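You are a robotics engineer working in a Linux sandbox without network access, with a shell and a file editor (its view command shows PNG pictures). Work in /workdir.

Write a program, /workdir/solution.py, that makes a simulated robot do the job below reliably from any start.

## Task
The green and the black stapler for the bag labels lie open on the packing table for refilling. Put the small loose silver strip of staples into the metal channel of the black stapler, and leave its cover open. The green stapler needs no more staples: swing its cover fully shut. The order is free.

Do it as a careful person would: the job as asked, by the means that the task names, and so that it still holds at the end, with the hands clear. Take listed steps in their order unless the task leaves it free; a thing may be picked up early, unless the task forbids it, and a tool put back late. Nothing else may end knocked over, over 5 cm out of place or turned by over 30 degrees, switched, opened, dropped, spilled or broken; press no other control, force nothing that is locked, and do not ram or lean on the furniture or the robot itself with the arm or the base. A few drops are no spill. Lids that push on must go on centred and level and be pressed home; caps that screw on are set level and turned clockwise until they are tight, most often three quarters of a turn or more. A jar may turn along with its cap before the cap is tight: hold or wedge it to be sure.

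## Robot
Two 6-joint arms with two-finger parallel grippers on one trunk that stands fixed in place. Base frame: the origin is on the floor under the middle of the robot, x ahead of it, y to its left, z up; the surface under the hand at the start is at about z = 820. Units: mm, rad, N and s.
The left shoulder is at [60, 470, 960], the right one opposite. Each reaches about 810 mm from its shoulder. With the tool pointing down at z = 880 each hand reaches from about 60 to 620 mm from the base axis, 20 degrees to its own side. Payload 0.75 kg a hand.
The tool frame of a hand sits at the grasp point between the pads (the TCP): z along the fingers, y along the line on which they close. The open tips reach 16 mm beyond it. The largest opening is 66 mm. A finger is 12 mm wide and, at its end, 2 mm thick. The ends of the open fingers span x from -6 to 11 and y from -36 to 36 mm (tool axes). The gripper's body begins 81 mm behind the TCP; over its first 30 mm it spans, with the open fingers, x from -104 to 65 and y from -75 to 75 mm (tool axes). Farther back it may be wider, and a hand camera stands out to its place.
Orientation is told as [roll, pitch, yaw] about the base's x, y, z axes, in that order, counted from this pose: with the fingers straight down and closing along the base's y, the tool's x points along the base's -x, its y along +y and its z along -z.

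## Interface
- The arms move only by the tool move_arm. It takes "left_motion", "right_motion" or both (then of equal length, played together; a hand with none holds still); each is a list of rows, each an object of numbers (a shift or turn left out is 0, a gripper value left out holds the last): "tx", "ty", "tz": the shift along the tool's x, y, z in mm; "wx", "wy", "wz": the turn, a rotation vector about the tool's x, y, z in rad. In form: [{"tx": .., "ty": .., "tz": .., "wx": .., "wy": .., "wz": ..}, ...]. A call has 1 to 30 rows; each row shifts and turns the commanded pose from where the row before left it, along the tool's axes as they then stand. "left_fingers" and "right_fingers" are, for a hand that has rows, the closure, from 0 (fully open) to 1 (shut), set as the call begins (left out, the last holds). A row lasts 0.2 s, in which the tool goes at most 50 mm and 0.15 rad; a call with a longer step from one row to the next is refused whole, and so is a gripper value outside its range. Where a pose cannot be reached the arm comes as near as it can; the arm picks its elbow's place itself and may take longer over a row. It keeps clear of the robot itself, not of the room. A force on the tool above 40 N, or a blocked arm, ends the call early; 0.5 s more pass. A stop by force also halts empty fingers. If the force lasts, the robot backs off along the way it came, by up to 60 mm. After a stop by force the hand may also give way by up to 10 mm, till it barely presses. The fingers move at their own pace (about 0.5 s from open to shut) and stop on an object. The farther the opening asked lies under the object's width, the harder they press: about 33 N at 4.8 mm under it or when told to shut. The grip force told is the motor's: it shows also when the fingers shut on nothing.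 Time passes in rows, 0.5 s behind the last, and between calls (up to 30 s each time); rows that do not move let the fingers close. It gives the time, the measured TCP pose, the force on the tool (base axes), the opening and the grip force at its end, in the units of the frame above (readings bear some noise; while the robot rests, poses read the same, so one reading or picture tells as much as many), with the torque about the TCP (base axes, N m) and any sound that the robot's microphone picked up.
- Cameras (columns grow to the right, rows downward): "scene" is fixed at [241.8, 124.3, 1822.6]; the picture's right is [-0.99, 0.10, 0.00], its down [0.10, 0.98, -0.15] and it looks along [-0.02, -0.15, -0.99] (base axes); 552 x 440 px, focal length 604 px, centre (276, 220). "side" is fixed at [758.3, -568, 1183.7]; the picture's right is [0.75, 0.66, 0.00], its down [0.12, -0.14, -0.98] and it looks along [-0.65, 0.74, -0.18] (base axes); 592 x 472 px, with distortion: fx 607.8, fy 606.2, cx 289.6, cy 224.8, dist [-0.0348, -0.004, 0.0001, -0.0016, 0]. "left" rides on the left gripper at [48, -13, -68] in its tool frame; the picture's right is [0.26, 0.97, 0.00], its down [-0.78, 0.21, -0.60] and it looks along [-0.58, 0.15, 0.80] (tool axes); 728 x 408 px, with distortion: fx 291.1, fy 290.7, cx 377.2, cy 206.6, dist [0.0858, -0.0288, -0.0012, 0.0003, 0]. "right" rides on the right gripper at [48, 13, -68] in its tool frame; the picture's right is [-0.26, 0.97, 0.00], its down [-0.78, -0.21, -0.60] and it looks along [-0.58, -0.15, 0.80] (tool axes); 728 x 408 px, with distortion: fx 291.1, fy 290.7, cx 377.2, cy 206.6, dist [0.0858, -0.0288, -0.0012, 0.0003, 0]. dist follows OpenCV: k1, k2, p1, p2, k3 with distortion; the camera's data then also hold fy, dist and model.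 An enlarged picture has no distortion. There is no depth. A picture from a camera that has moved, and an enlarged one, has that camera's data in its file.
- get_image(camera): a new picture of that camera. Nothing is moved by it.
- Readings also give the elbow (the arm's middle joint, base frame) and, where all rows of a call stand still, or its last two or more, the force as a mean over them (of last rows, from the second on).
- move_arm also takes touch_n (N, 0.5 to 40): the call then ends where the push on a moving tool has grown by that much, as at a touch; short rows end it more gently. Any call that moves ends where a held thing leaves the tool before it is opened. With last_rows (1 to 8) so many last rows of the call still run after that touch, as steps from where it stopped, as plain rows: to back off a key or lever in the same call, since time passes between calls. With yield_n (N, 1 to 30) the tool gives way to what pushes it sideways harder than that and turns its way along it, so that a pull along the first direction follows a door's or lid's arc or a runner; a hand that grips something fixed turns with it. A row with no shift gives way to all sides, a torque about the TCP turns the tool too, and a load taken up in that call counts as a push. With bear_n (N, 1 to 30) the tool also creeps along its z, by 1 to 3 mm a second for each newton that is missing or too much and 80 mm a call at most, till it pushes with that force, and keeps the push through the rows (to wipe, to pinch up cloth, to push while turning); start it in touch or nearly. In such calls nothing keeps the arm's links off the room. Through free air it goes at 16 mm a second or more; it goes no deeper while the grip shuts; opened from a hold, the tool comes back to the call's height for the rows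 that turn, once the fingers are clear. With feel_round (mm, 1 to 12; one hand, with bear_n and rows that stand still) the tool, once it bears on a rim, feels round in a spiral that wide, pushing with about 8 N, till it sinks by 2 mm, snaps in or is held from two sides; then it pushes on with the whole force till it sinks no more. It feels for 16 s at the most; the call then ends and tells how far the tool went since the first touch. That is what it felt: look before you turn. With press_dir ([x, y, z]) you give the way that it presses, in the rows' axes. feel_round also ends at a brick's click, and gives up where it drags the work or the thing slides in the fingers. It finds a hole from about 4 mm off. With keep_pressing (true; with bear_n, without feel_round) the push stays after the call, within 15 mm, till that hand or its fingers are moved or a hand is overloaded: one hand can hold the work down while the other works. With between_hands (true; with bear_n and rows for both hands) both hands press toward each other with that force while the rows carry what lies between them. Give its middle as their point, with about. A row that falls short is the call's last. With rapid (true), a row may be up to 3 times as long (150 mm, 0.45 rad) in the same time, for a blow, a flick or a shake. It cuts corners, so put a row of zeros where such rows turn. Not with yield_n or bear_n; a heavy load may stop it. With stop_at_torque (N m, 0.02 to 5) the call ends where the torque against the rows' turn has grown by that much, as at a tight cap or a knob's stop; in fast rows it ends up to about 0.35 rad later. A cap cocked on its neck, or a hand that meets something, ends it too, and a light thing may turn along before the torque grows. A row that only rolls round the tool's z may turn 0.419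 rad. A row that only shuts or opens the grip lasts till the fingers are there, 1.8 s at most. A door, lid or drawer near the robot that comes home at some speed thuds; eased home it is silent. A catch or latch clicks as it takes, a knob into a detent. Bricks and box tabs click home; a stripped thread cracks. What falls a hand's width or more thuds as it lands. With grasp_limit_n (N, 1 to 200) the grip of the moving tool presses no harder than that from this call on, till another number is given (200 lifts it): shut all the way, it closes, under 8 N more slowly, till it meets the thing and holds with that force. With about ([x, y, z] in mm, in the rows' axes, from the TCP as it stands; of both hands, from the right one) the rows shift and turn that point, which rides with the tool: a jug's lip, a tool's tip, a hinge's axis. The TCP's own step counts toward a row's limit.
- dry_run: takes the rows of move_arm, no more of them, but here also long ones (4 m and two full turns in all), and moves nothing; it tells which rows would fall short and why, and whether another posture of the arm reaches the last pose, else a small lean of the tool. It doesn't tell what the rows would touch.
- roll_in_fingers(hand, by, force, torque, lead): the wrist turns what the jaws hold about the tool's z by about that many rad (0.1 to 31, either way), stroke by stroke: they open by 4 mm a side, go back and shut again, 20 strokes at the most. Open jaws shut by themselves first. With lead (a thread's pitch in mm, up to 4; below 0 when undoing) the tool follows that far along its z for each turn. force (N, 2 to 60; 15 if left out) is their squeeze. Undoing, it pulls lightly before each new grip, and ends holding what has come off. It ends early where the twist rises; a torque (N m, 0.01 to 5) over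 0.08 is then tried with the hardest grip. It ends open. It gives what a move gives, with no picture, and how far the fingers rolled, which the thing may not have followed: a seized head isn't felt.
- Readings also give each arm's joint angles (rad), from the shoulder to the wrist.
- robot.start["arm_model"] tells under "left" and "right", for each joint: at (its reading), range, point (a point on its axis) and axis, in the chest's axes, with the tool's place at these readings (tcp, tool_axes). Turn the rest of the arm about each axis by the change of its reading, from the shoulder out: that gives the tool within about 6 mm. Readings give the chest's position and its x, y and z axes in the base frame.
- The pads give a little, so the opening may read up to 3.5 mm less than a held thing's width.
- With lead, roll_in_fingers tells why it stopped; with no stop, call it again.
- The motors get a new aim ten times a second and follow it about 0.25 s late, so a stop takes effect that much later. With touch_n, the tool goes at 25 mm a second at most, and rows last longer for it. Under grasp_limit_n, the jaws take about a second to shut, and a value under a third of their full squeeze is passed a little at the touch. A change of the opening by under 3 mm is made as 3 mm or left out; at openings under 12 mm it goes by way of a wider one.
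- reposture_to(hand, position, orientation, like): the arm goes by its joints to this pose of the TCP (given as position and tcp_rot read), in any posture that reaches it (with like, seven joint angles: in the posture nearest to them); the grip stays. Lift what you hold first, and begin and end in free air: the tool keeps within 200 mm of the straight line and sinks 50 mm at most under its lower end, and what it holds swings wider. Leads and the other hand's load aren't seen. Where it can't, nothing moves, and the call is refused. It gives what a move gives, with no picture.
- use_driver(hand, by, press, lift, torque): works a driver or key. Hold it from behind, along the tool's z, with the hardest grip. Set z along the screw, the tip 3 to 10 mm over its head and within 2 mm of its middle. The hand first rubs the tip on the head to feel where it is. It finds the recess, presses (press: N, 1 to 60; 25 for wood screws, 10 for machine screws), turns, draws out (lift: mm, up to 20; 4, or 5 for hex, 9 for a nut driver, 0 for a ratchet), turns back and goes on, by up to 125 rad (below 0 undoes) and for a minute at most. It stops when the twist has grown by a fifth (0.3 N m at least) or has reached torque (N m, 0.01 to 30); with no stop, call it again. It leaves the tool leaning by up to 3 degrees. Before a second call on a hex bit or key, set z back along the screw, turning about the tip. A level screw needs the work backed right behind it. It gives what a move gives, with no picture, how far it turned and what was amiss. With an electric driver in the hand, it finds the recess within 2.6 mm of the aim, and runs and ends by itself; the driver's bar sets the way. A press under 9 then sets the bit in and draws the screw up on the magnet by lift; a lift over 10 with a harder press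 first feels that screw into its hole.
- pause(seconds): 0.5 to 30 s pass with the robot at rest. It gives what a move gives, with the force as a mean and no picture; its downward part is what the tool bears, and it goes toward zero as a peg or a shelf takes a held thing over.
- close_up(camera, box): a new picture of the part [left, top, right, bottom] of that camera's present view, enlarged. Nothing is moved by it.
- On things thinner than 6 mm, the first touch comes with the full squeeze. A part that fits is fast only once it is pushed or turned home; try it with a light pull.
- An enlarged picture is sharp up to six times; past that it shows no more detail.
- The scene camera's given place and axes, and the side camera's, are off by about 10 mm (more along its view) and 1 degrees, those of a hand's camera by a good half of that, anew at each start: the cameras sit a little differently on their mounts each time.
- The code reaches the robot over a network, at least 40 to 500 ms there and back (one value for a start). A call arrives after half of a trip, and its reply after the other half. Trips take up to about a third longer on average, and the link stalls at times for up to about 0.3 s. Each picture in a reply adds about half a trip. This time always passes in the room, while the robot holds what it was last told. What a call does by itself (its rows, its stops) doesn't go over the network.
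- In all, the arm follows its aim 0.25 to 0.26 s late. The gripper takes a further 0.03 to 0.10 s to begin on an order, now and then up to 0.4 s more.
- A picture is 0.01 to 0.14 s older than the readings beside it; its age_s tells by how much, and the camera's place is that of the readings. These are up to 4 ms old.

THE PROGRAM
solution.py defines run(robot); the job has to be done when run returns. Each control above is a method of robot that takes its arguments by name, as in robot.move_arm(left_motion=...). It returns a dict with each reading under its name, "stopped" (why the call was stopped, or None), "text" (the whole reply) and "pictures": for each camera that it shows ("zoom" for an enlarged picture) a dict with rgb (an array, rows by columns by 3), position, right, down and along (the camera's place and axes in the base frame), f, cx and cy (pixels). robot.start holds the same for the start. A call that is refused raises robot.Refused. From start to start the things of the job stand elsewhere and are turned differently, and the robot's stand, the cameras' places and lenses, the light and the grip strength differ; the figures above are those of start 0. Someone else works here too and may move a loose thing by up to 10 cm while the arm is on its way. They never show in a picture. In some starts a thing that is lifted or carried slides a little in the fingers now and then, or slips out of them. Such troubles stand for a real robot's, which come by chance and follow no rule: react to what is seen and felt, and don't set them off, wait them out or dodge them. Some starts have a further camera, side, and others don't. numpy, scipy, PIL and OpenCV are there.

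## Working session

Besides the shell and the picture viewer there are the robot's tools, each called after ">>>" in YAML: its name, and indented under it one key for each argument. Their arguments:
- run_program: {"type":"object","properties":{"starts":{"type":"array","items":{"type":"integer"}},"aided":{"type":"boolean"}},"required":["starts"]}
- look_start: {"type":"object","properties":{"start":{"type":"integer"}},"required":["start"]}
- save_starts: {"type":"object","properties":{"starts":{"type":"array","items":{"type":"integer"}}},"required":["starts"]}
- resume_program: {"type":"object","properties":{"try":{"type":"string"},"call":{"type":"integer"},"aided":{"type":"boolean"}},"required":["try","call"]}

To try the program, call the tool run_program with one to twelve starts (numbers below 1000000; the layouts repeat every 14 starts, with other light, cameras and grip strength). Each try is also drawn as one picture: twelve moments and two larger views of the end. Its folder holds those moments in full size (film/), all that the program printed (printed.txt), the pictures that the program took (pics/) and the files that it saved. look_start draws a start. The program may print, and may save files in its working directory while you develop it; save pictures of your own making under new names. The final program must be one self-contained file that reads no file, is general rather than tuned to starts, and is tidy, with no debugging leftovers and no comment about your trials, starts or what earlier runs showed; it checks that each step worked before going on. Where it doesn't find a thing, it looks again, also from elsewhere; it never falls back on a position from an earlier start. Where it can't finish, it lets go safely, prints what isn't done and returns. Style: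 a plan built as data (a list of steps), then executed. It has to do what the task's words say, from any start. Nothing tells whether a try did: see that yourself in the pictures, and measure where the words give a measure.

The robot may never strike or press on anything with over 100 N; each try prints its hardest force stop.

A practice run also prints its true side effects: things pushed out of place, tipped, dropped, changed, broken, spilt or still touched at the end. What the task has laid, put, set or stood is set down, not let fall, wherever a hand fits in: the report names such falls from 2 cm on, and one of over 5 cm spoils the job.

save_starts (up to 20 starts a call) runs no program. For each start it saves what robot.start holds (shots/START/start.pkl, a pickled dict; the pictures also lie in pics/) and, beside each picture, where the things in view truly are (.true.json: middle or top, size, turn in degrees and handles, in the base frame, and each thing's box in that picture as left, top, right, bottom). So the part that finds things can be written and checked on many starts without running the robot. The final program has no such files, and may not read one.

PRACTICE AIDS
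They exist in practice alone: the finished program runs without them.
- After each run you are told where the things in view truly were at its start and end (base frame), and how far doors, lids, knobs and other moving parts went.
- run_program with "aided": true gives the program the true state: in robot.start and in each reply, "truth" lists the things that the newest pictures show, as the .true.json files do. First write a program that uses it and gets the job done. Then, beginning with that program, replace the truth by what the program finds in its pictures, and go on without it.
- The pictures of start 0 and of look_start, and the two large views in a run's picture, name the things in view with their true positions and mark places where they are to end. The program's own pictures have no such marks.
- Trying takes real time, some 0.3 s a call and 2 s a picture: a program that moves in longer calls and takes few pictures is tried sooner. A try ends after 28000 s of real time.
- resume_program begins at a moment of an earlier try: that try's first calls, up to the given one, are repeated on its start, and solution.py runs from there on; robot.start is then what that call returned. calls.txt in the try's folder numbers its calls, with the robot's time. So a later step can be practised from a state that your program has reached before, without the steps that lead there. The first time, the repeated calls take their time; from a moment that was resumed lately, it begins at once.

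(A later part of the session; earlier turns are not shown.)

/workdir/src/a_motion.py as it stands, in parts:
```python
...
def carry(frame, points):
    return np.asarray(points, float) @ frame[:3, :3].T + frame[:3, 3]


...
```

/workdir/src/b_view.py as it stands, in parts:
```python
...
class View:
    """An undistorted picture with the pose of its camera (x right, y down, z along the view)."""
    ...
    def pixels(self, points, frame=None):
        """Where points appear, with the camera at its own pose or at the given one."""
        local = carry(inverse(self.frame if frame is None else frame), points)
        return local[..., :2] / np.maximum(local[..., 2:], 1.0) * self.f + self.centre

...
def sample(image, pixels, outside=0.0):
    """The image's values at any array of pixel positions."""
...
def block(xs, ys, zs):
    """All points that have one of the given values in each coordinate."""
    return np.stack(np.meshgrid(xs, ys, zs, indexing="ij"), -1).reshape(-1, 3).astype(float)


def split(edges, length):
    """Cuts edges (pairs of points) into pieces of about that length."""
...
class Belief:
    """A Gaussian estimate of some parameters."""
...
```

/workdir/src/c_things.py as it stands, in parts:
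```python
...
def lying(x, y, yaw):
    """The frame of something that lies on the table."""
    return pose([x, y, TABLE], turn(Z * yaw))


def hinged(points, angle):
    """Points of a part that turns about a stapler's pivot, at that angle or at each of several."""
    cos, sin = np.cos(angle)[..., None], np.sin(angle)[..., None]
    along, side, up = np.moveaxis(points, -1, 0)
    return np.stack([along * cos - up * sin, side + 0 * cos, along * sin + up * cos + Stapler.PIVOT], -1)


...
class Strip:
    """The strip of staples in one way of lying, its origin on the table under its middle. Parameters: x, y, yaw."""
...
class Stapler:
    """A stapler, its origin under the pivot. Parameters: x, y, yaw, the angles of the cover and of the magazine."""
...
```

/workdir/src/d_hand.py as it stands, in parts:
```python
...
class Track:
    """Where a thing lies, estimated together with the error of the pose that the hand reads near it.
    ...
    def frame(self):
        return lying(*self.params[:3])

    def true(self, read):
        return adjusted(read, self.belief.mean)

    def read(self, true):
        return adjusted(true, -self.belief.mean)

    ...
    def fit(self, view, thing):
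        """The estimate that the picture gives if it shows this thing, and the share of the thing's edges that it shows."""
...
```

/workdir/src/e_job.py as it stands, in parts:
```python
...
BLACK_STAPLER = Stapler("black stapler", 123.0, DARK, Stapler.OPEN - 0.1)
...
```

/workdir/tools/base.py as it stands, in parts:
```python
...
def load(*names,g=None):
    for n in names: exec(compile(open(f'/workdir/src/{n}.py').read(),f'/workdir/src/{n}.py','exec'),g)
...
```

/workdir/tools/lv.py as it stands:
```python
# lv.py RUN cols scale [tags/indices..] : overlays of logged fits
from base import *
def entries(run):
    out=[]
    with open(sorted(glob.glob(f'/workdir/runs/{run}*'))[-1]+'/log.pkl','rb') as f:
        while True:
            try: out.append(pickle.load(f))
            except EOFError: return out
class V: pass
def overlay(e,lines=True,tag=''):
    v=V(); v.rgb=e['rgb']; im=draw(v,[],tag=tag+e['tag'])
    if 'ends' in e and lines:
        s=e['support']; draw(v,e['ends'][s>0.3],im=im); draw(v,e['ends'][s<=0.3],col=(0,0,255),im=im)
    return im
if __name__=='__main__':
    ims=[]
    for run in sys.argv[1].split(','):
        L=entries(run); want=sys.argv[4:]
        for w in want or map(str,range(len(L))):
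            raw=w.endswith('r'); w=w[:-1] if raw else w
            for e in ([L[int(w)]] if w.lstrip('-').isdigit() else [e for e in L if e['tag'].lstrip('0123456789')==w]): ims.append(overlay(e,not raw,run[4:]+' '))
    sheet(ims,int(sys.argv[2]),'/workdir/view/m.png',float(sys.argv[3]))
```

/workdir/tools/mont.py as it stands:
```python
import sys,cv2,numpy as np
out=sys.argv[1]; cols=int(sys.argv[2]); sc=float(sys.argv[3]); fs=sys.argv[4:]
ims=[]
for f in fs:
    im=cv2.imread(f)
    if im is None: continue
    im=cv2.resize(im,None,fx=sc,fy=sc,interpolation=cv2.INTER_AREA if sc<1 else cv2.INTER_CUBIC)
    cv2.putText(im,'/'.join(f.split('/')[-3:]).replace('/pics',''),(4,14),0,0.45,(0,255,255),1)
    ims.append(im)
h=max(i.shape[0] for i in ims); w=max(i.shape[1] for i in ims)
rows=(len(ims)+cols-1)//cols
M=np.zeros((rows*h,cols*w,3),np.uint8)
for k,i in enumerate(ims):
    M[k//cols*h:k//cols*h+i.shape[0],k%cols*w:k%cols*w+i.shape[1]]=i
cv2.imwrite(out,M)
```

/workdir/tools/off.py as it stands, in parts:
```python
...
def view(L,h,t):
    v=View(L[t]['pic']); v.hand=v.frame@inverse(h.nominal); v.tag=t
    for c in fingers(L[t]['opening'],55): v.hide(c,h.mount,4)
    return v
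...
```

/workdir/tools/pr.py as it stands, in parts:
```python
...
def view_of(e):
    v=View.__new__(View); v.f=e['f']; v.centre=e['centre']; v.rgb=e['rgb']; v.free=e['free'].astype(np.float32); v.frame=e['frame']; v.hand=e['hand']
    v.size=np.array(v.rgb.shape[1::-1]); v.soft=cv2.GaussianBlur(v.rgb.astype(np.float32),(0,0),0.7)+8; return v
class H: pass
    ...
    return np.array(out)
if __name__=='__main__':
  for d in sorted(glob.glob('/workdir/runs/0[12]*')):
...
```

>>> run_program:
  starts: [60,61,62,63,64,65,66]

```text
start 60: the program ran to its end; ended at 451 s after 265 calls; force stops 0; side effects: none; picture: runs/032_start60/film.png
truly, at the start (base frame, mm): staple strip middle [343.0, 351.0, 822.0], turned -25.0 degrees; black stapler staple channel top [382.0, 28.0, 848.0], turned -45.0 degrees; green stapler cover middle [300.0, -120.0, 865.0], turned to 125.0 degrees (shut 4.0, open 125.0); black stapler cover middle [295.0, 115.0, 872.0], turned to 125.0 degrees (shut 4.0, open 125.0); black stapler magazine middle [372.0, 38.0, 845.0], turned to 14.0 degrees (shut 14.0, open 0.0); green stapler magazine middle [365.0, -185.0, 843.0], turned to 14.0 degrees (shut 14.0, open 0.0); black stapler middle [369.0, 41.0, 835.0], turned -45.0 degrees; green stapler middle [362.0, -182.0, 835.0], turned -45.0 degrees; paper label middle [482.0, 48.0, 820.0], its own corners [[470.0, 16.0, 820.0], [500.0, 19.0, 820.0], [494.0, 80.0, 820.0], [464.0, 77.0, 820.0]], 100% lying open; sweet bun middle [514.0, 131.0, 839.0]; sweet bun middle [513.0, 188.0, 838.0]; sweet bun middle [571.0, 129.0, 839.0]; open film bag middle [571.0, 157.0, 835.0]; sweet bun middle [571.0, 187.0, 839.0]; paper label middle [493.0, 305.0, 821.0], its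 own corners [[492.0, 339.0, 821.0], [465.0, 325.0, 821.0], [494.0, 270.0, 820.0], [521.0, 285.0, 820.0]], 100% lying open; paper label middle [532.0, 262.0, 821.0], its own corners [[498.0, 258.0, 821.0], [514.0, 233.0, 820.0], [566.0, 266.0, 820.0], [550.0, 291.0, 821.0]], 100% lying open
truly, at the end (base frame, mm): staple strip middle [361.0, 50.0, 843.0], turned -45.0 degrees; black stapler staple channel top [382.0, 28.0, 848.0], turned -45.0 degrees; green stapler cover middle [350.0, -170.0, 863.0], turned to 4.5 degrees (shut 4.0, open 125.0); paper label middle [486.0, 368.0, 820.0], its own corners [[452.0, 365.0, 820.0], [467.0, 339.0, 820.0], [520.0, 370.0, 820.0], [505.0, 396.0, 820.0]], 100% lying open; sweet bun middle [560.0, 542.0, 839.0]; paper label middle [490.0, 350.0, 820.0], its own corners [[457.0, 341.0, 820.0], [476.0, 318.0, 820.0], [523.0, 358.0, 820.0], [504.0, 381.0, 821.0]], 100% lying open; paper label middle [482.0, 322.0, 820.0], its own corners [[475.0, 356.0, 821.0], [451.0, 337.0, 820.0], [489.0, 288.0, 820.0], [513.0, 307.0, 820.0]], 100% lying open; paper label middle [498.0, 326.0, 821.0], its own corners [[502.0, 292.0, 821.0], [527.0, 308.0, 821.0], [494.0, 360.0, 821.0], [469.0, 344.0, 821.0]], 100% lying open; paper label middle [518.0, 332.0, 820.0], its own corners [[518.0, 297.0, 820.0], [545.0, 311.0, 820.0], [518.0, 366.0, 821.0], [491.0, 353.0, 821.0]], 100% lying open; paper label middle [493.0, 305.0, 821.0], its own corners [[492.0, 339.0, 821.0], [465.0, 325.0, 821.0], [494.0, 270.0, 820.0], [521.0, 285.0, 820.0]], 100% lying open; sweet bun middle [616.0, 547.0, 839.0]; open film bag middle [614.0, 577.0, 835.0]; paper label middle [508.0, 296.0, 821.0], its own corners [[475.0, 285.0, 821.0], [496.0, 264.0,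 820.0], [541.0, 307.0, 820.0], [520.0, 328.0, 821.0]], 100% lying open; foil wrapper middle [418.0, -514.0, 708.0], its own corners [[369.0, -487.0, 700.0], [379.0, -553.0, 700.0], [467.0, -535.0, 701.0], [459.0, -477.0, 700.0]], 90% lying open; paper label middle [526.0, 278.0, 821.0], its own corners [[493.0, 269.0, 821.0], [512.0, 246.0, 820.0], [559.0, 286.0, 820.0], [540.0, 309.0, 821.0]], 100% lying open; labelled bun bag middle [588.0, -322.0, 856.0], turned -120.0 degrees
truly, parts that move: green stapler cover turns from 4 (shut) to 125 (open) degrees: 125 at the start, 4.5 to 125 on the way, 4.5 at the end; black stapler cover turns from 4 (shut) to 125 (open) degrees: 125 at the start, 125 to 125 on the way, 125 at the end; black stapler magazine turns from 14 (shut) to 0 (open) degrees: 14 at the start, 14 to 14 on the way, 14 at the end; green stapler magazine turns from 14 (shut) to 0 (open) degrees: 14 at the start, 14 to 14 on the way, 14 at the end
pick_strip: the strip of staples isn't where it was
find_strip: the strip of staples isn't to be found within reach
find_strip: the strip of staples isn't to be found within reach
find_strip: the strip of staples isn't to be found within reach
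find_strip: the strip of staples isn't to be found within reach
Done: shut the green stapler
Not done: put the strip into the black stapler

start 61: the program ran to its end; ended at 202 s after 140 calls; force stops 0; side effects: none; picture: runs/032_start61/film.png
truly, at the start (base frame, mm): staple strip middle [366.0, 218.0, 822.0], turned -89.0 degrees; black stapler staple channel top [382.0, 28.0, 848.0], turned -45.0 degrees; green stapler cover middle [300.0, -120.0, 865.0], turned to 125.0 degrees (shut 4.0, open 125.0); black stapler cover middle [295.0, 115.0, 872.0], turned to 125.0 degrees (shut 4.0, open 125.0); black stapler magazine middle [372.0, 38.0, 845.0], turned to 14.0 degrees (shut 14.0, open 0.0); green stapler magazine middle [365.0, -185.0, 843.0], turned to 14.0 degrees (shut 14.0, open 0.0); black stapler middle [369.0, 41.0, 835.0], turned -45.0 degrees; green stapler middle [362.0, -182.0, 835.0], turned -45.0 degrees; paper label middle [482.0, 48.0, 820.0], its own corners [[470.0, 16.0, 820.0], [500.0, 19.0, 820.0], [494.0, 80.0, 820.0], [464.0, 77.0, 820.0]], 100% lying open; sweet bun middle [514.0, 131.0, 839.0]; sweet bun middle [513.0, 188.0, 838.0]; sweet bun middle [571.0, 129.0, 839.0]; open film bag middle [571.0, 158.0, 835.0]; sweet bun middle [571.0, 187.0, 839.0]; paper label middle [493.0, 305.0, 821.0], its own corners [[492.0, 339.0, 821.0], [465.0, 325.0, 821.0], [494.0, 271.0, 820.0], [521.0, 285.0, 820.0]], 100% lying open; paper label middle [532.0, 262.0, 821.0], its own corners [[498.0, 258.0, 821.0], [514.0, 233.0, 820.0], [566.0, 266.0, 820.0], [550.0, 291.0, 821.0]], 100% lying open
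truly, at the end (base frame, mm): staple strip middle [377.0, 32.0, 849.0], turned -45.0 degrees; black stapler staple channel top [382.0, 28.0, 848.0], turned -45.0 degrees; green stapler cover middle [352.0, -177.0, 863.0], turned to 4.5 degrees (shut 4.0, open 125.0); paper label middle [486.0, 368.0, 820.0], its own corners [[452.0, 365.0, 820.0], [467.0, 340.0, 820.0], [520.0, 371.0, 820.0], [505.0, 396.0, 820.0]], 100% lying open; paper label middle [490.0, 350.0, 820.0], its own corners [[457.0, 342.0, 820.0], [476.0, 319.0, 820.0], [523.0, 358.0, 820.0], [504.0, 381.0, 821.0]], 100% lying open; paper label middle [482.0, 322.0, 820.0], its own corners [[475.0, 356.0, 821.0], [451.0, 337.0, 820.0], [489.0, 288.0, 820.0], [513.0, 307.0, 820.0]], 100% lying open; paper label middle [498.0, 326.0, 821.0], its own corners [[502.0, 292.0, 821.0], [527.0, 308.0, 821.0], [494.0, 360.0, 821.0], [469.0, 344.0, 821.0]], 100% lying open; paper label middle [518.0, 332.0, 820.0], its own corners [[518.0, 298.0, 820.0], [545.0, 311.0, 820.0], [518.0, 366.0, 821.0], [491.0, 353.0, 821.0]], 100% lying open; paper label middle [493.0, 305.0, 821.0], its own corners [[492.0, 339.0, 821.0], [465.0, 325.0, 821.0], [494.0, 271.0, 820.0], [521.0, 285.0, 820.0]], 100% lying open; foil wrapper middle [418.0, -514.0, 708.0], its own corners [[369.0, -487.0, 700.0], [379.0, -553.0, 700.0], [467.0, -535.0, 701.0], [459.0, -477.0, 700.0]], 90% lying open; open film bag middle [614.0, 577.0, 835.0]; paper label middle [508.0, 296.0, 821.0], its own corners [[475.0, 285.0, 821.0], [496.0, 264.0, 820.0], [541.0, 307.0, 820.0], [520.0, 328.0, 821.0]], 100% lying open; labelled bun bag middle [588.0, -322.0, 856.0], turned -120.0 degrees; green stapler magazine middle [356.0, -181.0, 843.0], turned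 to 14.0 degrees (shut 14.0, open 0.0); open film bag middle [526.0, 777.0, 835.0]; paper label middle [526.0, 278.0, 821.0], its own corners [[493.0, 270.0, 821.0], [512.0, 247.0, 820.0], [559.0, 286.0, 820.0], [540.0, 309.0, 821.0]], 100% lying open
truly, parts that move: green stapler cover turns from 4 (shut) to 125 (open) degrees: 125 at the start, 4.5 to 125 on the way, 4.5 at the end; black stapler cover turns from 4 (shut) to 125 (open) degrees: 125 at the start, 125 to 125 on the way, 125 at the end; black stapler magazine turns from 14 (shut) to 0 (open) degrees: 14 at the start, 14 to 14 on the way, 14 at the end; green stapler magazine turns from 14 (shut) to 0 (open) degrees: 14 at the start, 14 to 14 on the way, 14 at the end
pick_strip: the strip of staples isn't where it was
Done: shut the green stapler
Done: put the strip into the black stapler

start 62: the program ran to its end; ended at 166 s after 118 calls; force stops 0; side effects: none; picture: runs/032_start62/film.png
truly, at the start (base frame, mm): staple strip middle [335.0, 316.0, 822.0], turned -80.0 degrees; black stapler staple channel top [382.0, 28.0, 848.0], turned -45.0 degrees; green stapler cover middle [300.0, -120.0, 865.0], turned to 125.0 degrees (shut 4.0, open 125.0); black stapler cover middle [295.0, 115.0, 872.0], turned to 125.0 degrees (shut 4.0, open 125.0); green stapler magazine middle [365.0, -185.0, 843.0], turned to 14.0 degrees (shut 14.0, open 0.0); black stapler magazine middle [372.0, 38.0, 845.0], turned to 14.0 degrees (shut 14.0, open 0.0); green stapler middle [362.0, -182.0, 835.0], turned -45.0 degrees; black stapler middle [369.0, 41.0, 835.0], turned -45.0 degrees; paper label middle [482.0, 48.0, 820.0], its own corners [[470.0, 16.0, 820.0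], [500.0, 19.0, 820.0], [494.0, 80.0, 820.0], [464.0, 77.0, 820.0]], 100% lying open; sweet bun middle [514.0, 131.0, 839.0]; sweet bun middle [513.0, 188.0, 838.0]; sweet bun middle [571.0, 129.0, 839.0]; open film bag middle [571.0, 158.0, 835.0]; labelled bun bag middle [588.0, -322.0, 856.0], turned -120.0 degrees; sweet bun middle [571.0, 187.0, 839.0]; labelled bun bag middle [689.0, -255.0, 948.0], turned 5.0 degrees
truly, at the end (base frame, mm): staple strip middle [377.0, 32.0, 849.0], turned -45.0 degrees; black stapler staple channel top [382.0, 28.0, 848.0], turned -45.0 degrees; green stapler cover middle [359.0, -176.0, 863.0], turned to 4.5 degrees (shut 4.0, open 125.0); paper label middle [486.0, 368.0, 820.0], its own corners [[452.0, 365.0, 820.0], [467.0, 340.0, 820.0], [520.0, 371.0, 820.0], [505.0, 396.0, 820.0]], 100% lying open; sweet bun middle [560.0, 542.0, 839.0]; sweet bun middle [553.0, 600.0, 839.0]; paper label middle [490.0, 350.0, 820.0], its own corners [[457.0, 342.0, 820.0], [476.0, 319.0, 820.0], [523.0, 358.0, 820.0], [504.0, 381.0, 821.0]], 100% lying open; paper label middle [482.0, 322.0, 820.0], its own corners [[475.0, 356.0, 821.0], [451.0, 337.0, 820.0], [489.0, 288.0, 820.0], [513.0, 307.0, 820.0]], 100% lying open; paper label middle [498.0, 326.0, 821.0], its own corners [[502.0, 292.0, 821.0], [527.0, 308.0, 821.0], [494.0, 360.0, 821.0], [469.0, 344.0, 821.0]], 100% lying open; paper label middle [493.0, 305.0, 821.0], its own corners [[492.0, 339.0, 821.0], [465.0, 325.0, 821.0], [494.0, 271.0, 820.0], [521.0, 285.0, 820.0]], 100% lying open; sweet bun middle [616.0, 547.0, 839.0]; open film bag middle [614.0, 577.0, 835.0]; paper label middle [508.0, 296.0, 821.0], its own corners [[475.0, 285.0, 821.0], [496.0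, 264.0, 820.0], [541.0, 307.0, 820.0], [520.0, 328.0, 821.0]], 100% lying open; sweet bun middle [609.0, 605.0, 838.0]; foil wrapper middle [418.0, -514.0, 708.0], its own corners [[369.0, -487.0, 700.0], [379.0, -553.0, 700.0], [467.0, -535.0, 701.0], [459.0, -477.0, 700.0]], 90% lying open; paper label middle [526.0, 278.0, 821.0], its own corners [[493.0, 270.0, 821.0], [512.0, 247.0, 820.0], [559.0, 286.0, 820.0], [540.0, 309.0, 821.0]], 100% lying open
truly, parts that move: green stapler cover turns from 4 (shut) to 125 (open) degrees: 125 at the start, 4.5 to 125 on the way, 4.5 at the end; black stapler cover turns from 4 (shut) to 125 (open) degrees: 125 at the start, 125 to 125 on the way, 125 at the end; green stapler magazine turns from 14 (shut) to 0 (open) degrees: 14 at the start, 14 to 14 on the way, 14 at the end; black stapler magazine turns from 14 (shut) to 0 (open) degrees: 14 at the start, 14 to 14 on the way, 14 at the end
Done: shut the green stapler
Done: put the strip into the black stapler

start 63: the program ran to its end; ended at 225 s after 152 calls; force stops 0; side effects: none; picture: runs/032_start63/film.png
truly, at the start (base frame, mm): staple strip middle [438.0, 27.0, 822.0], turned 31.0 degrees; black stapler staple channel top [432.0, -72.0, 848.0], turned -45.0 degrees; green stapler cover middle [350.0, -220.0, 865.0], turned to 125.0 degrees (shut 4.0, open 125.0); green stapler magazine middle [415.0, -285.0, 843.0], turned to 14.0 degrees (shut 14.0, open 0.0); green stapler middle [412.0, -282.0, 835.0], turned -45.0 degrees; sweet bun middle [603.0, 500.0, 839.0]; sweet bun middle [547.0, 619.0, 839.0]; sweet bun middle [610.0, 442.0, 839.0]; black stapler magazine middle [422.0, -62.0, 845.0], turned to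 14.0 degrees (shut 14.0, open 0.0); sweet bun middle [604.0, 620.0, 839.0]; black stapler middle [419.0, -59.0, 835.0], turned -45.0 degrees; black stapler cover middle [345.0, 15.0, 872.0], turned to 125.0 degrees (shut 4.0, open 125.0); paper label middle [536.0, 268.0, 820.0], its own corners [[502.0, 265.0, 820.0], [517.0, 239.0, 820.0], [570.0, 270.0, 820.0], [555.0, 296.0, 820.0]], 100% lying open; sweet bun middle [659.0, 505.0, 838.0]; open film bag middle [664.0, 477.0, 835.0]; sweet bun middle [666.0, 447.0, 839.0]
truly, at the end (base frame, mm): staple strip middle [427.0, -67.0, 849.0], turned -47.0 degrees; black stapler staple channel top [432.0, -72.0, 848.0], turned -45.0 degrees; green stapler cover middle [394.0, -280.0, 863.0], turned to 4.5 degrees (shut 4.0, open 125.0); green stapler magazine middle [398.0, -284.0, 843.0], turned to 14.0 degrees (shut 14.0, open 0.0); sweet bun middle [547.0, 619.0, 839.0]; green stapler middle [395.0, -281.0, 835.0], turned -43.0 degrees; sweet bun middle [547.0, 676.0, 839.0]; sweet bun middle [603.0, 500.0, 839.0]; open film bag middle [577.0, 677.0, 835.0]; sweet bun middle [610.0, 442.0, 839.0]; sweet bun middle [604.0, 620.0, 839.0]; label drawer middle [462.0, 560.0, 725.0], slid to 0.0 (shut 0.0, open 300.0); sweet bun middle [604.0, 677.0, 839.0]
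truly, parts that move: green stapler cover turns from 4 (shut) to 125 (open) degrees: 125 at the start, 4.5 to 125 on the way, 4.5 at the end; green stapler magazine turns from 14 (shut) to 0 (open) degrees: 14 at the start, 14 to 14 on the way, 14 at the end; black stapler magazine turns from 14 (shut) to 0 (open) degrees: 14 at the start, 14 to 14 on the way, 14 at the end; black stapler cover turns from 4 (shut) to 125 (open) degrees: 125 at the start, 125 to 125 on the way, 125 at the end; label drawer slides from 0 (shut) to 300 (open) mm: 0 at the start, 0 to 0 on the way, 0 at the end; staple drawer slides from 0 (shut) to 300 (open) mm: 0 at the start, 0 to 0 on the way, 0 at the end
pick_strip: the strip of staples isn't where it was
Done: shut the green stapler
Done: put the strip into the black stapler

start 64: the program ran to its end; ended at 249 s after 159 calls; force stops 0; side effects: none; picture: runs/032_start64/film.png
truly, at the start (base frame, mm): staple strip middle [314.0, 198.0, 822.0], turned 78.0 degrees; black stapler staple channel top [432.0, -72.0, 848.0], turned -45.0 degrees; green stapler cover middle [350.0, -220.0, 865.0], turned to 125.0 degrees (shut 4.0, open 125.0); green stapler magazine middle [415.0, -285.0, 843.0], turned to 14.0 degrees (shut 14.0, open 0.0); green stapler middle [412.0, -282.0, 835.0], turned -45.0 degrees; sweet bun middle [603.0, 500.0, 839.0]; sweet bun middle [547.0, 619.0, 839.0]; sweet bun middle [610.0, 442.0, 839.0]; black stapler magazine middle [422.0, -62.0, 845.0], turned to 14.0 degrees (shut 14.0, open 0.0); sweet bun middle [547.0, 676.0, 839.0]; sweet bun middle [604.0, 620.0, 839.0]; sweet bun middle [659.0, 505.0, 838.0]; paper label middle [536.0, 268.0, 820.0], its own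 corners [[502.0, 265.0, 820.0], [517.0, 239.0, 820.0], [570.0, 270.0, 820.0], [555.0, 296.0, 820.0]], 100% lying open; black stapler middle [419.0, -59.0, 835.0], turned -45.0 degrees; open film bag middle [664.0, 477.0, 835.0]; sweet bun middle [666.0, 447.0, 839.0]
truly, at the end (base frame, mm): staple strip middle [422.0, -62.0, 847.0], turned 135.0 degrees; black stapler staple channel top [432.0, -72.0, 848.0], turned -45.0 degrees; green stapler cover middle [418.0, -283.0, 863.0], turned to 4.5 degrees (shut 4.0, open 125.0); green stapler magazine middle [422.0, -288.0, 843.0], turned to 14.0 degrees (shut 14.0, open 0.0); sweet bun middle [547.0, 619.0, 839.0]; green stapler middle [420.0, -284.0, 835.0], turned -48.0 degrees; sweet bun middle [547.0, 676.0, 839.0]; sweet bun middle [603.0, 500.0, 839.0]; open film bag middle [577.0, 677.0, 835.0]; sweet bun middle [604.0, 620.0, 839.0]; label drawer middle [462.0, 560.0, 725.0], slid to 0.0 (shut 0.0, open 300.0); sweet bun middle [610.0, 442.0, 839.0]; sweet bun middle [604.0, 677.0, 839.0]; labelled bun bag middle [638.0, -422.0, 856.0], turned -120.0 degrees
truly, parts that move: green stapler cover turns from 4 (shut) to 125 (open) degrees: 125 at the start, 4.5 to 125 on the way, 4.5 at the end; green stapler magazine turns from 14 (shut) to 0 (open) degrees: 14 at the start, 14 to 14 on the way, 14 at the end; black stapler magazine turns from 14 (shut) to 0 (open) degrees: 14 at the start, 14 to 14 on the way, 14 at the end; black stapler cover turns from 4 (shut) to 125 (open) degrees: 125 at the start, 125 to 125 on the way, 125 at the end; label drawer slides from 0 (shut) to 300 (open) mm: 0 at the start, 0 to 0 on the way, 0 at the end; staple drawer slides from 0 (shut) to 300 (open) mm: 0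 at the start, 0 to 0 on the way, 0 at the end
review_cover: the green stapler isn't in sight
survey: the green stapler isn't where it was
pick_strip: the strip of staples isn't where it was
carry_strip: the left arm was stopped in row 25 (left hand): the held thing left the tool
Done: shut the green stapler
Done: put the strip into the black stapler

start 65: the program ran to its end; ended at 186 s after 134 calls; force stops 0; side effects: none; picture: runs/032_start65/film.png
truly, at the start (base frame, mm): staple strip middle [262.0, 242.0, 822.0], turned 146.0 degrees; black stapler staple channel top [382.0, -22.0, 848.0], turned -45.0 degrees; green stapler cover middle [300.0, -170.0, 865.0], turned to 125.0 degrees (shut 4.0, open 125.0); green stapler magazine middle [365.0, -235.0, 843.0], turned to 14.0 degrees (shut 14.0, open 0.0); green stapler middle [362.0, -232.0, 835.0], turned -45.0 degrees; sweet bun middle [560.0, 492.0, 839.0]; sweet bun middle [553.0, 550.0, 839.0]; paper label middle [486.0, 318.0, 820.0], its own corners [[452.0, 315.0, 820.0], [467.0, 290.0, 820.0], [520.0, 321.0, 820.0], [505.0, 346.0, 820.0]], 100% lying open; paper label middle [490.0, 300.0, 820.0], its own corners [[457.0, 292.0, 820.0], [476.0, 269.0, 820.0], [523.0, 308.0, 820.0], [504.0, 331.0, 821.0]], 100% lying open; sweet bun middle [616.0, 497.0, 839.0]; sweet bun middle [497.0, 669.0, 839.0]; open film bag middle [614.0, 527.0, 835.0]; sweet bun middle [609.0, 555.0, 838.0]; paper label middle [482.0, 272.0, 820.0], its own corners [[475.0, 306.0, 821.0], [451.0, 287.0, 820.0], [489.0, 238.0, 820.0], [513.0, 257.0, 820.0]], 100% lying open; paper label middle [498.0, 276.0, 821.0], its own corners [[502.0, 242.0, 821.0], [527.0, 258.0, 821.0], [494.0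, 310.0, 821.0], [469.0, 294.0, 821.0]], 100% lying open; paper label middle [518.0, 282.0, 820.0], its own corners [[518.0, 248.0, 820.0], [545.0, 261.0, 820.0], [518.0, 316.0, 821.0], [491.0, 303.0, 821.0]], 100% lying open
truly, at the end (base frame, mm): staple strip middle [372.0, -14.0, 847.0], turned 137.0 degrees; black stapler staple channel top [381.0, -23.0, 848.0], turned -46.0 degrees; green stapler cover middle [360.0, -226.0, 863.0], turned to 4.5 degrees (shut 4.0, open 125.0); sweet bun middle [553.0, 550.0, 839.0]; sweet bun middle [560.0, 492.0, 839.0]; paper label middle [486.0, 318.0, 820.0], its own corners [[452.0, 315.0, 820.0], [467.0, 290.0, 820.0], [520.0, 321.0, 820.0], [505.0, 346.0, 820.0]], 100% lying open; green stapler magazine middle [364.0, -230.0, 843.0], turned to 14.0 degrees (shut 14.0, open 0.0); paper label middle [490.0, 300.0, 820.0], its own corners [[457.0, 292.0, 820.0], [476.0, 269.0, 820.0], [523.0, 308.0, 820.0], [504.0, 331.0, 821.0]], 100% lying open; open film bag middle [526.0, 727.0, 835.0]; sweet bun middle [609.0, 555.0, 838.0]; label drawer middle [412.0, 610.0, 725.0], slid to 0.0 (shut 0.0, open 300.0); open film bag middle [614.0, 527.0, 835.0]; labelled bun bag middle [588.0, -372.0, 856.0], turned -120.0 degrees; green stapler middle [361.0, -227.0, 835.0], turned -46.0 degrees; sweet bun middle [616.0, 497.0, 839.0]; paper label middle [482.0, 272.0, 820.0], its own corners [[475.0, 306.0, 821.0], [451.0, 287.0, 820.0], [489.0, 238.0, 820.0], [513.0, 257.0, 820.0]], 100% lying open
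truly, parts that move: green stapler cover turns from 4 (shut) to 125 (open) degrees: 125 at the start, 4.5 to 125 on the way, 4.5 at the end; green stapler magazine turns from 14 (shut) to 0 (open) degrees: 14 at the start, 14 to 14 on the way, 14 at the end; black stapler magazine turns from 14 (shut) to 0 (open) degrees: 14 at the start, 13.3 to 14 on the way, 14 at the end; black stapler cover turns from 4 (shut) to 125 (open) degrees: 125 at the start, 125 to 125 on the way, 125 at the end; label drawer slides from 0 (shut) to 300 (open) mm: 0 at the start, 0 to 0 on the way, 0 at the end; staple drawer slides from 0 (shut) to 300 (open) mm: 0 at the start, 0 to 0 on the way, 0 at the end
pick_strip: the strip of staples isn't where it was
Done: shut the green stapler
Done: put the strip into the black stapler

start 66: the program ran to its end; ended at 444 s after 280 calls; force stops 0; side effects: none; picture: runs/032_start66/film.png
truly, at the start (base frame, mm): staple strip middle [415.0, 228.0, 822.0], turned -100.0 degrees; black stapler staple channel top [432.0, -72.0, 848.0], turned -45.0 degrees; green stapler cover middle [350.0, -220.0, 865.0], turned to 125.0 degrees (shut 4.0, open 125.0); black stapler cover middle [345.0, 15.0, 872.0], turned to 125.0 degrees (shut 4.0, open 125.0); green stapler magazine middle [415.0, -285.0, 843.0], turned to 14.0 degrees (shut 14.0, open 0.0); black stapler magazine middle [422.0, -62.0, 845.0], turned to 14.0 degrees (shut 14.0, open 0.0); green stapler middle [412.0, -282.0, 835.0], turned -45.0 degrees; black stapler middle [419.0, -59.0, 835.0], turned -45.0 degrees; sweet bun middle [564.0, 31.0, 839.0]; sweet bun middle [563.0, 88.0, 838.0]; paper label middle [532.0, -52.0, 820.0], its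 own corners [[520.0, -84.0, 820.0], [550.0, -81.0, 820.0], [544.0, -20.0, 820.0], [514.0, -23.0, 820.0]], 100% lying open; paper label middle [543.0, 205.0, 821.0], its own corners [[542.0, 239.0, 821.0], [515.0, 225.0, 821.0], [544.0, 171.0, 820.0], [571.0, 185.0, 820.0]], 100% lying open; paper label middle [532.0, 222.0, 820.0], its own corners [[525.0, 256.0, 821.0], [501.0, 237.0, 820.0], [539.0, 188.0, 820.0], [563.0, 207.0, 820.0]], 100% lying open; paper label middle [558.0, 196.0, 821.0], its own corners [[525.0, 185.0, 821.0], [546.0, 164.0, 820.0], [591.0, 207.0, 820.0], [570.0, 228.0, 821.0]], 100% lying open; open film bag middle [621.0, 58.0, 835.0]; sweet bun middle [621.0, 29.0, 839.0]
truly, at the end (base frame, mm): staple strip middle [410.0, -54.0, 843.0], turned -46.0 degrees; black stapler staple channel top [431.0, -75.0, 848.0], turned -46.0 degrees; green stapler cover middle [412.0, -276.0, 863.0], turned to 4.5 degrees (shut 4.0, open 125.0); green stapler magazine middle [416.0, -281.0, 843.0], turned to 14.0 degrees (shut 14.0, open 0.0); green stapler middle [413.0, -278.0, 835.0], turned -49.0 degrees; labelled bun bag middle [638.0, -422.0, 856.0], turned -120.0 degrees
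truly, parts that move: green stapler cover turns from 4 (shut) to 125 (open) degrees: 125 at the start, 4.5 to 125 on the way, 4.5 at the end; black stapler cover turns from 4 (shut) to 125 (open) degrees: 125 at the start, 125 to 125 on the way, 125 at the end; green stapler magazine turns from 14 (shut) to 0 (open) degrees: 14 at the start, 14 to 14 on the way, 14 at the end; black stapler magazine turns from 14 (shut) to 0 (open) degrees: 14 at the start, 11.7 to 14 on the way, 14 at the end
pick_strip: the strip of staples isn't where it was
find_strip: the strip of staples isn't to be found within reach
find_strip: the strip of staples isn't to be found within reach
find_strip: the strip of staples isn't to be found within reach
find_strip: the strip of staples isn't to be found within reach
Done: shut the green stapler
Not done: put the strip into the black stapler
```

```bash
cd /workdir; ls runs/032_start60/pics | grep png | tail -22 | tr '\n' ' '; echo; ls runs/032_start66/pics | grep png | tail -14 | tr '\n' ' '; ls runs/032_start60/pics | wc -l
```

```text
251_left.png 254_scene.png 256_left.png 258_left.png 260_left.png 264_zoom.png 267_left.png 269_left.png 271_left.png 273_left.png 277_zoom.png 279_zoom.png 281_zoom.png 286_left.png 288_scene.png 290_left.png 292_left.png 294_left.png 296_left.png 298_left.png 301_left.png 303_left.png 
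283_left.png 285_left.png 288_zoom.png 290_zoom.png 292_zoom.png 296_scene.png 300_left.png 302_left.png 304_left.png 306_left.png 308_left.png 310_left.png 313_left.png 316_zoom.png 214
```

```bash
cd /workdir; python3 tools/mont.py view/m.png 2 0.95 runs/032_start60/pics/279_zoom.png runs/032_start60/pics/281_zoom.png runs/032_start66/pics/290_zoom.png runs/032_start66/pics/292_zoom.png
```

```text
(no output)
```

View /workdir/view/m.png

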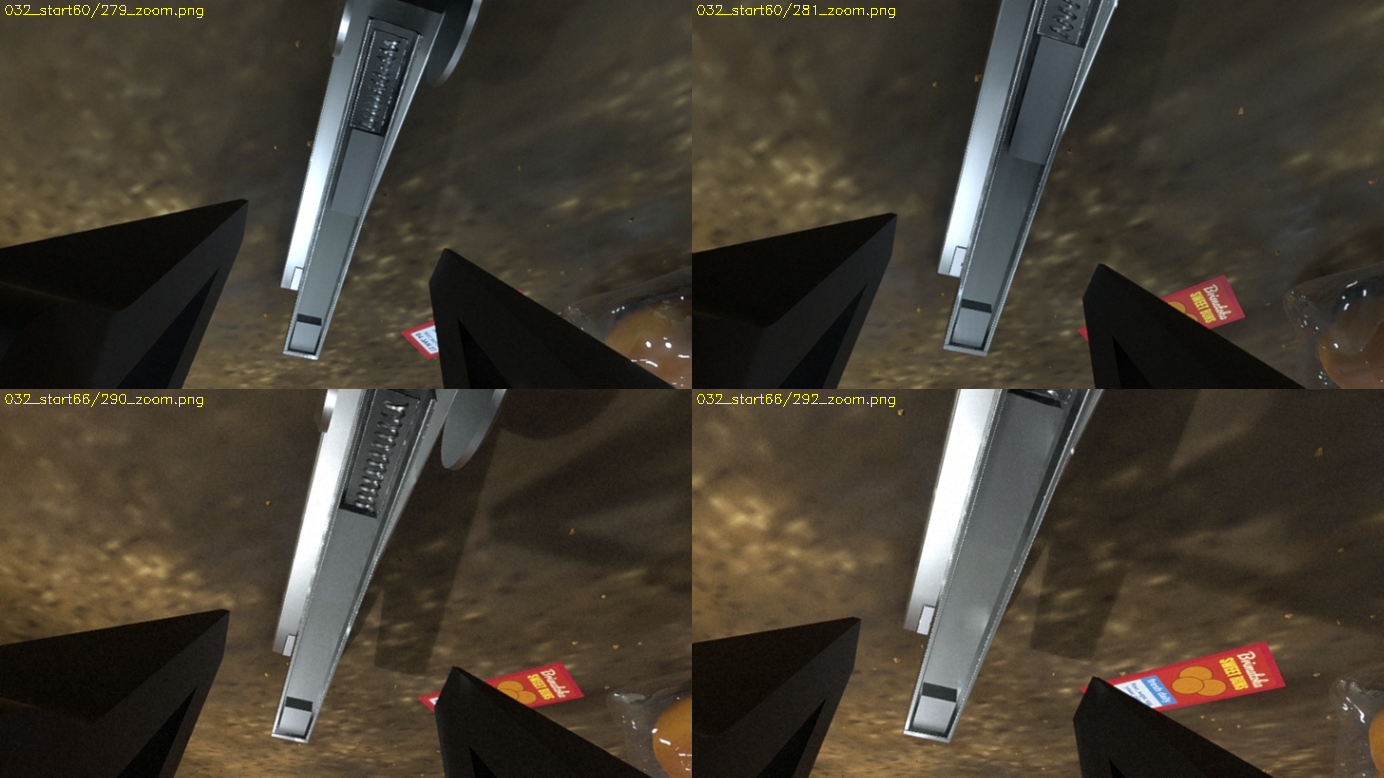

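```bash
cd /workdir/tools; cat > rect.py <<'E'
from pr import *
import json
from PIL import Image
def rectified(view, frame):
    pts = hinged(block(np.arange(24, 100, 0.25), np.arange(-8, 8.01, 0.25), [Stapler.FLOOR + Strip.HEIGHT]), Stapler.RISE)
    return np.log(sample(view.soft, view.pixels(carry(frame, pts)), 8.0).mean(-1)).reshape(-1, 65)
def pic(path):
    j=json.load(open(path[:-4]+'.json')); j=j.get('camera',j) if 'position' not in j else j; j['rgb']=np.array(Image.open(path).convert('RGB')); return j
def refit(path, xy):
    v=View(pic(path)); v.hand=v.frame.copy(); h=H(); h.mount=np.eye(4); h.error=np.zeros(6); h.doubt=0.04
    t=Track(h,BLACK_STAPLER,np.r_[xy,-np.pi/4,Stapler.OPEN,Stapler.RISE]); best=None
    for k in range(6):
        t.belief=Belief(np.r_[np.zeros(6),xy,-np.pi/4,Stapler.OPEN,Stapler.RISE],[10,10,8,.04,.04,.05,3,3,.02,.02,.002]); t.seen_from=None
        b,s=t.fit(v,BLACK_STAPLER)
        if best is None or s>best[1]: best=b,s
    t.belief=best[0]; v.frame=t.true(v.hand); return v,t.frame,best[1]
def final_run(run,last,xy):
    d=f'/workdir/runs/{run}/pics/'; zs=sorted(glob.glob(d+'*_zoom.png')); out=[]
    for n in last:
        p=np.array(pic(d+f'{n}_zoom.png')['position']); same=[z for z in zs if np.linalg.norm(np.array(pic(z)['position'])-p)<7]
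        row=[]
        for z in (same[0],same[1],same[-1]):
            v,f,s=refit(z,xy); row.append(rectified(v,f)); print(z[-12:],round(s,2),end=' ')
        out.append(row)
    print(); return out
def dev_run(run):
    L=entries(run); txt=open(f'/workdir/runs/{run}/dev.txt').read().split('\n'); groups=[]
    for i,l in enumerate(txt):
        if l.startswith('> inspect_channel'): groups.append([])
        if l.startswith('  end '):
            k=i-1
            while 'b ok' not in txt[k]: k-=1
            e=L[int(txt[k].split()[0][:-1])]; groups[-1].append(rectified(view_of(e),lying(*e['post'][0][6:9])))
    groups=[g[-2:] for g in groups if len(g)>=2]
    return [[g[k] for g in groups] for k in (0,1)]
if __name__=='__main__':
    D={'60':final_run('032_start60',(279,281),(330,80)),'66':final_run('032_start66',(290,292),(380,-20))}
    for d in sorted(glob.glob('/workdir/runs/026*')+glob.glob('/workdir/runs/03[01]*')+glob.glob('/workdir/runs/025*')): D[d[-2:]]=dev_run(d.split('/')[-1])
    pickle.dump(D,open('/tmp/rect.pkl','wb'))
    cols=[]
    for k in ('60','66','48','53','54','44','38'):
        tiles=[]
        for row in D[k]:
            m=np.median(row[0][:,20:45])
            for im in (row[0],row[-1]): tiles.append(np.clip(128+(im-m)*110,0,255))
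            tiles.append(np.clip(128+(row[-1]-row[0])*200,0,255))
        t=np.hstack(tiles).astype(np.uint8); cv2.putText(t,k,(2,300),0,0.6,255,2); cols.append(np.pad(t,((0,6),(0,10))))
    cols.append(cols[0]*0)
    cv2.imwrite('/workdir/view/m.png',np.vstack([np.hstack(cols[:4]),np.hstack(cols[4:])]))
E
python3 rect.py
```

```text
095_zoom.png 1.0 119_zoom.png 0.97 279_zoom.png 1.0 097_zoom.png 1.0 121_zoom.png 0.94 281_zoom.png 0.96 
094_zoom.png 0.93 119_zoom.png 0.93 290_zoom.png 0.9 096_zoom.png 0.9 121_zoom.png 0.93 292_zoom.png 0.91 
```

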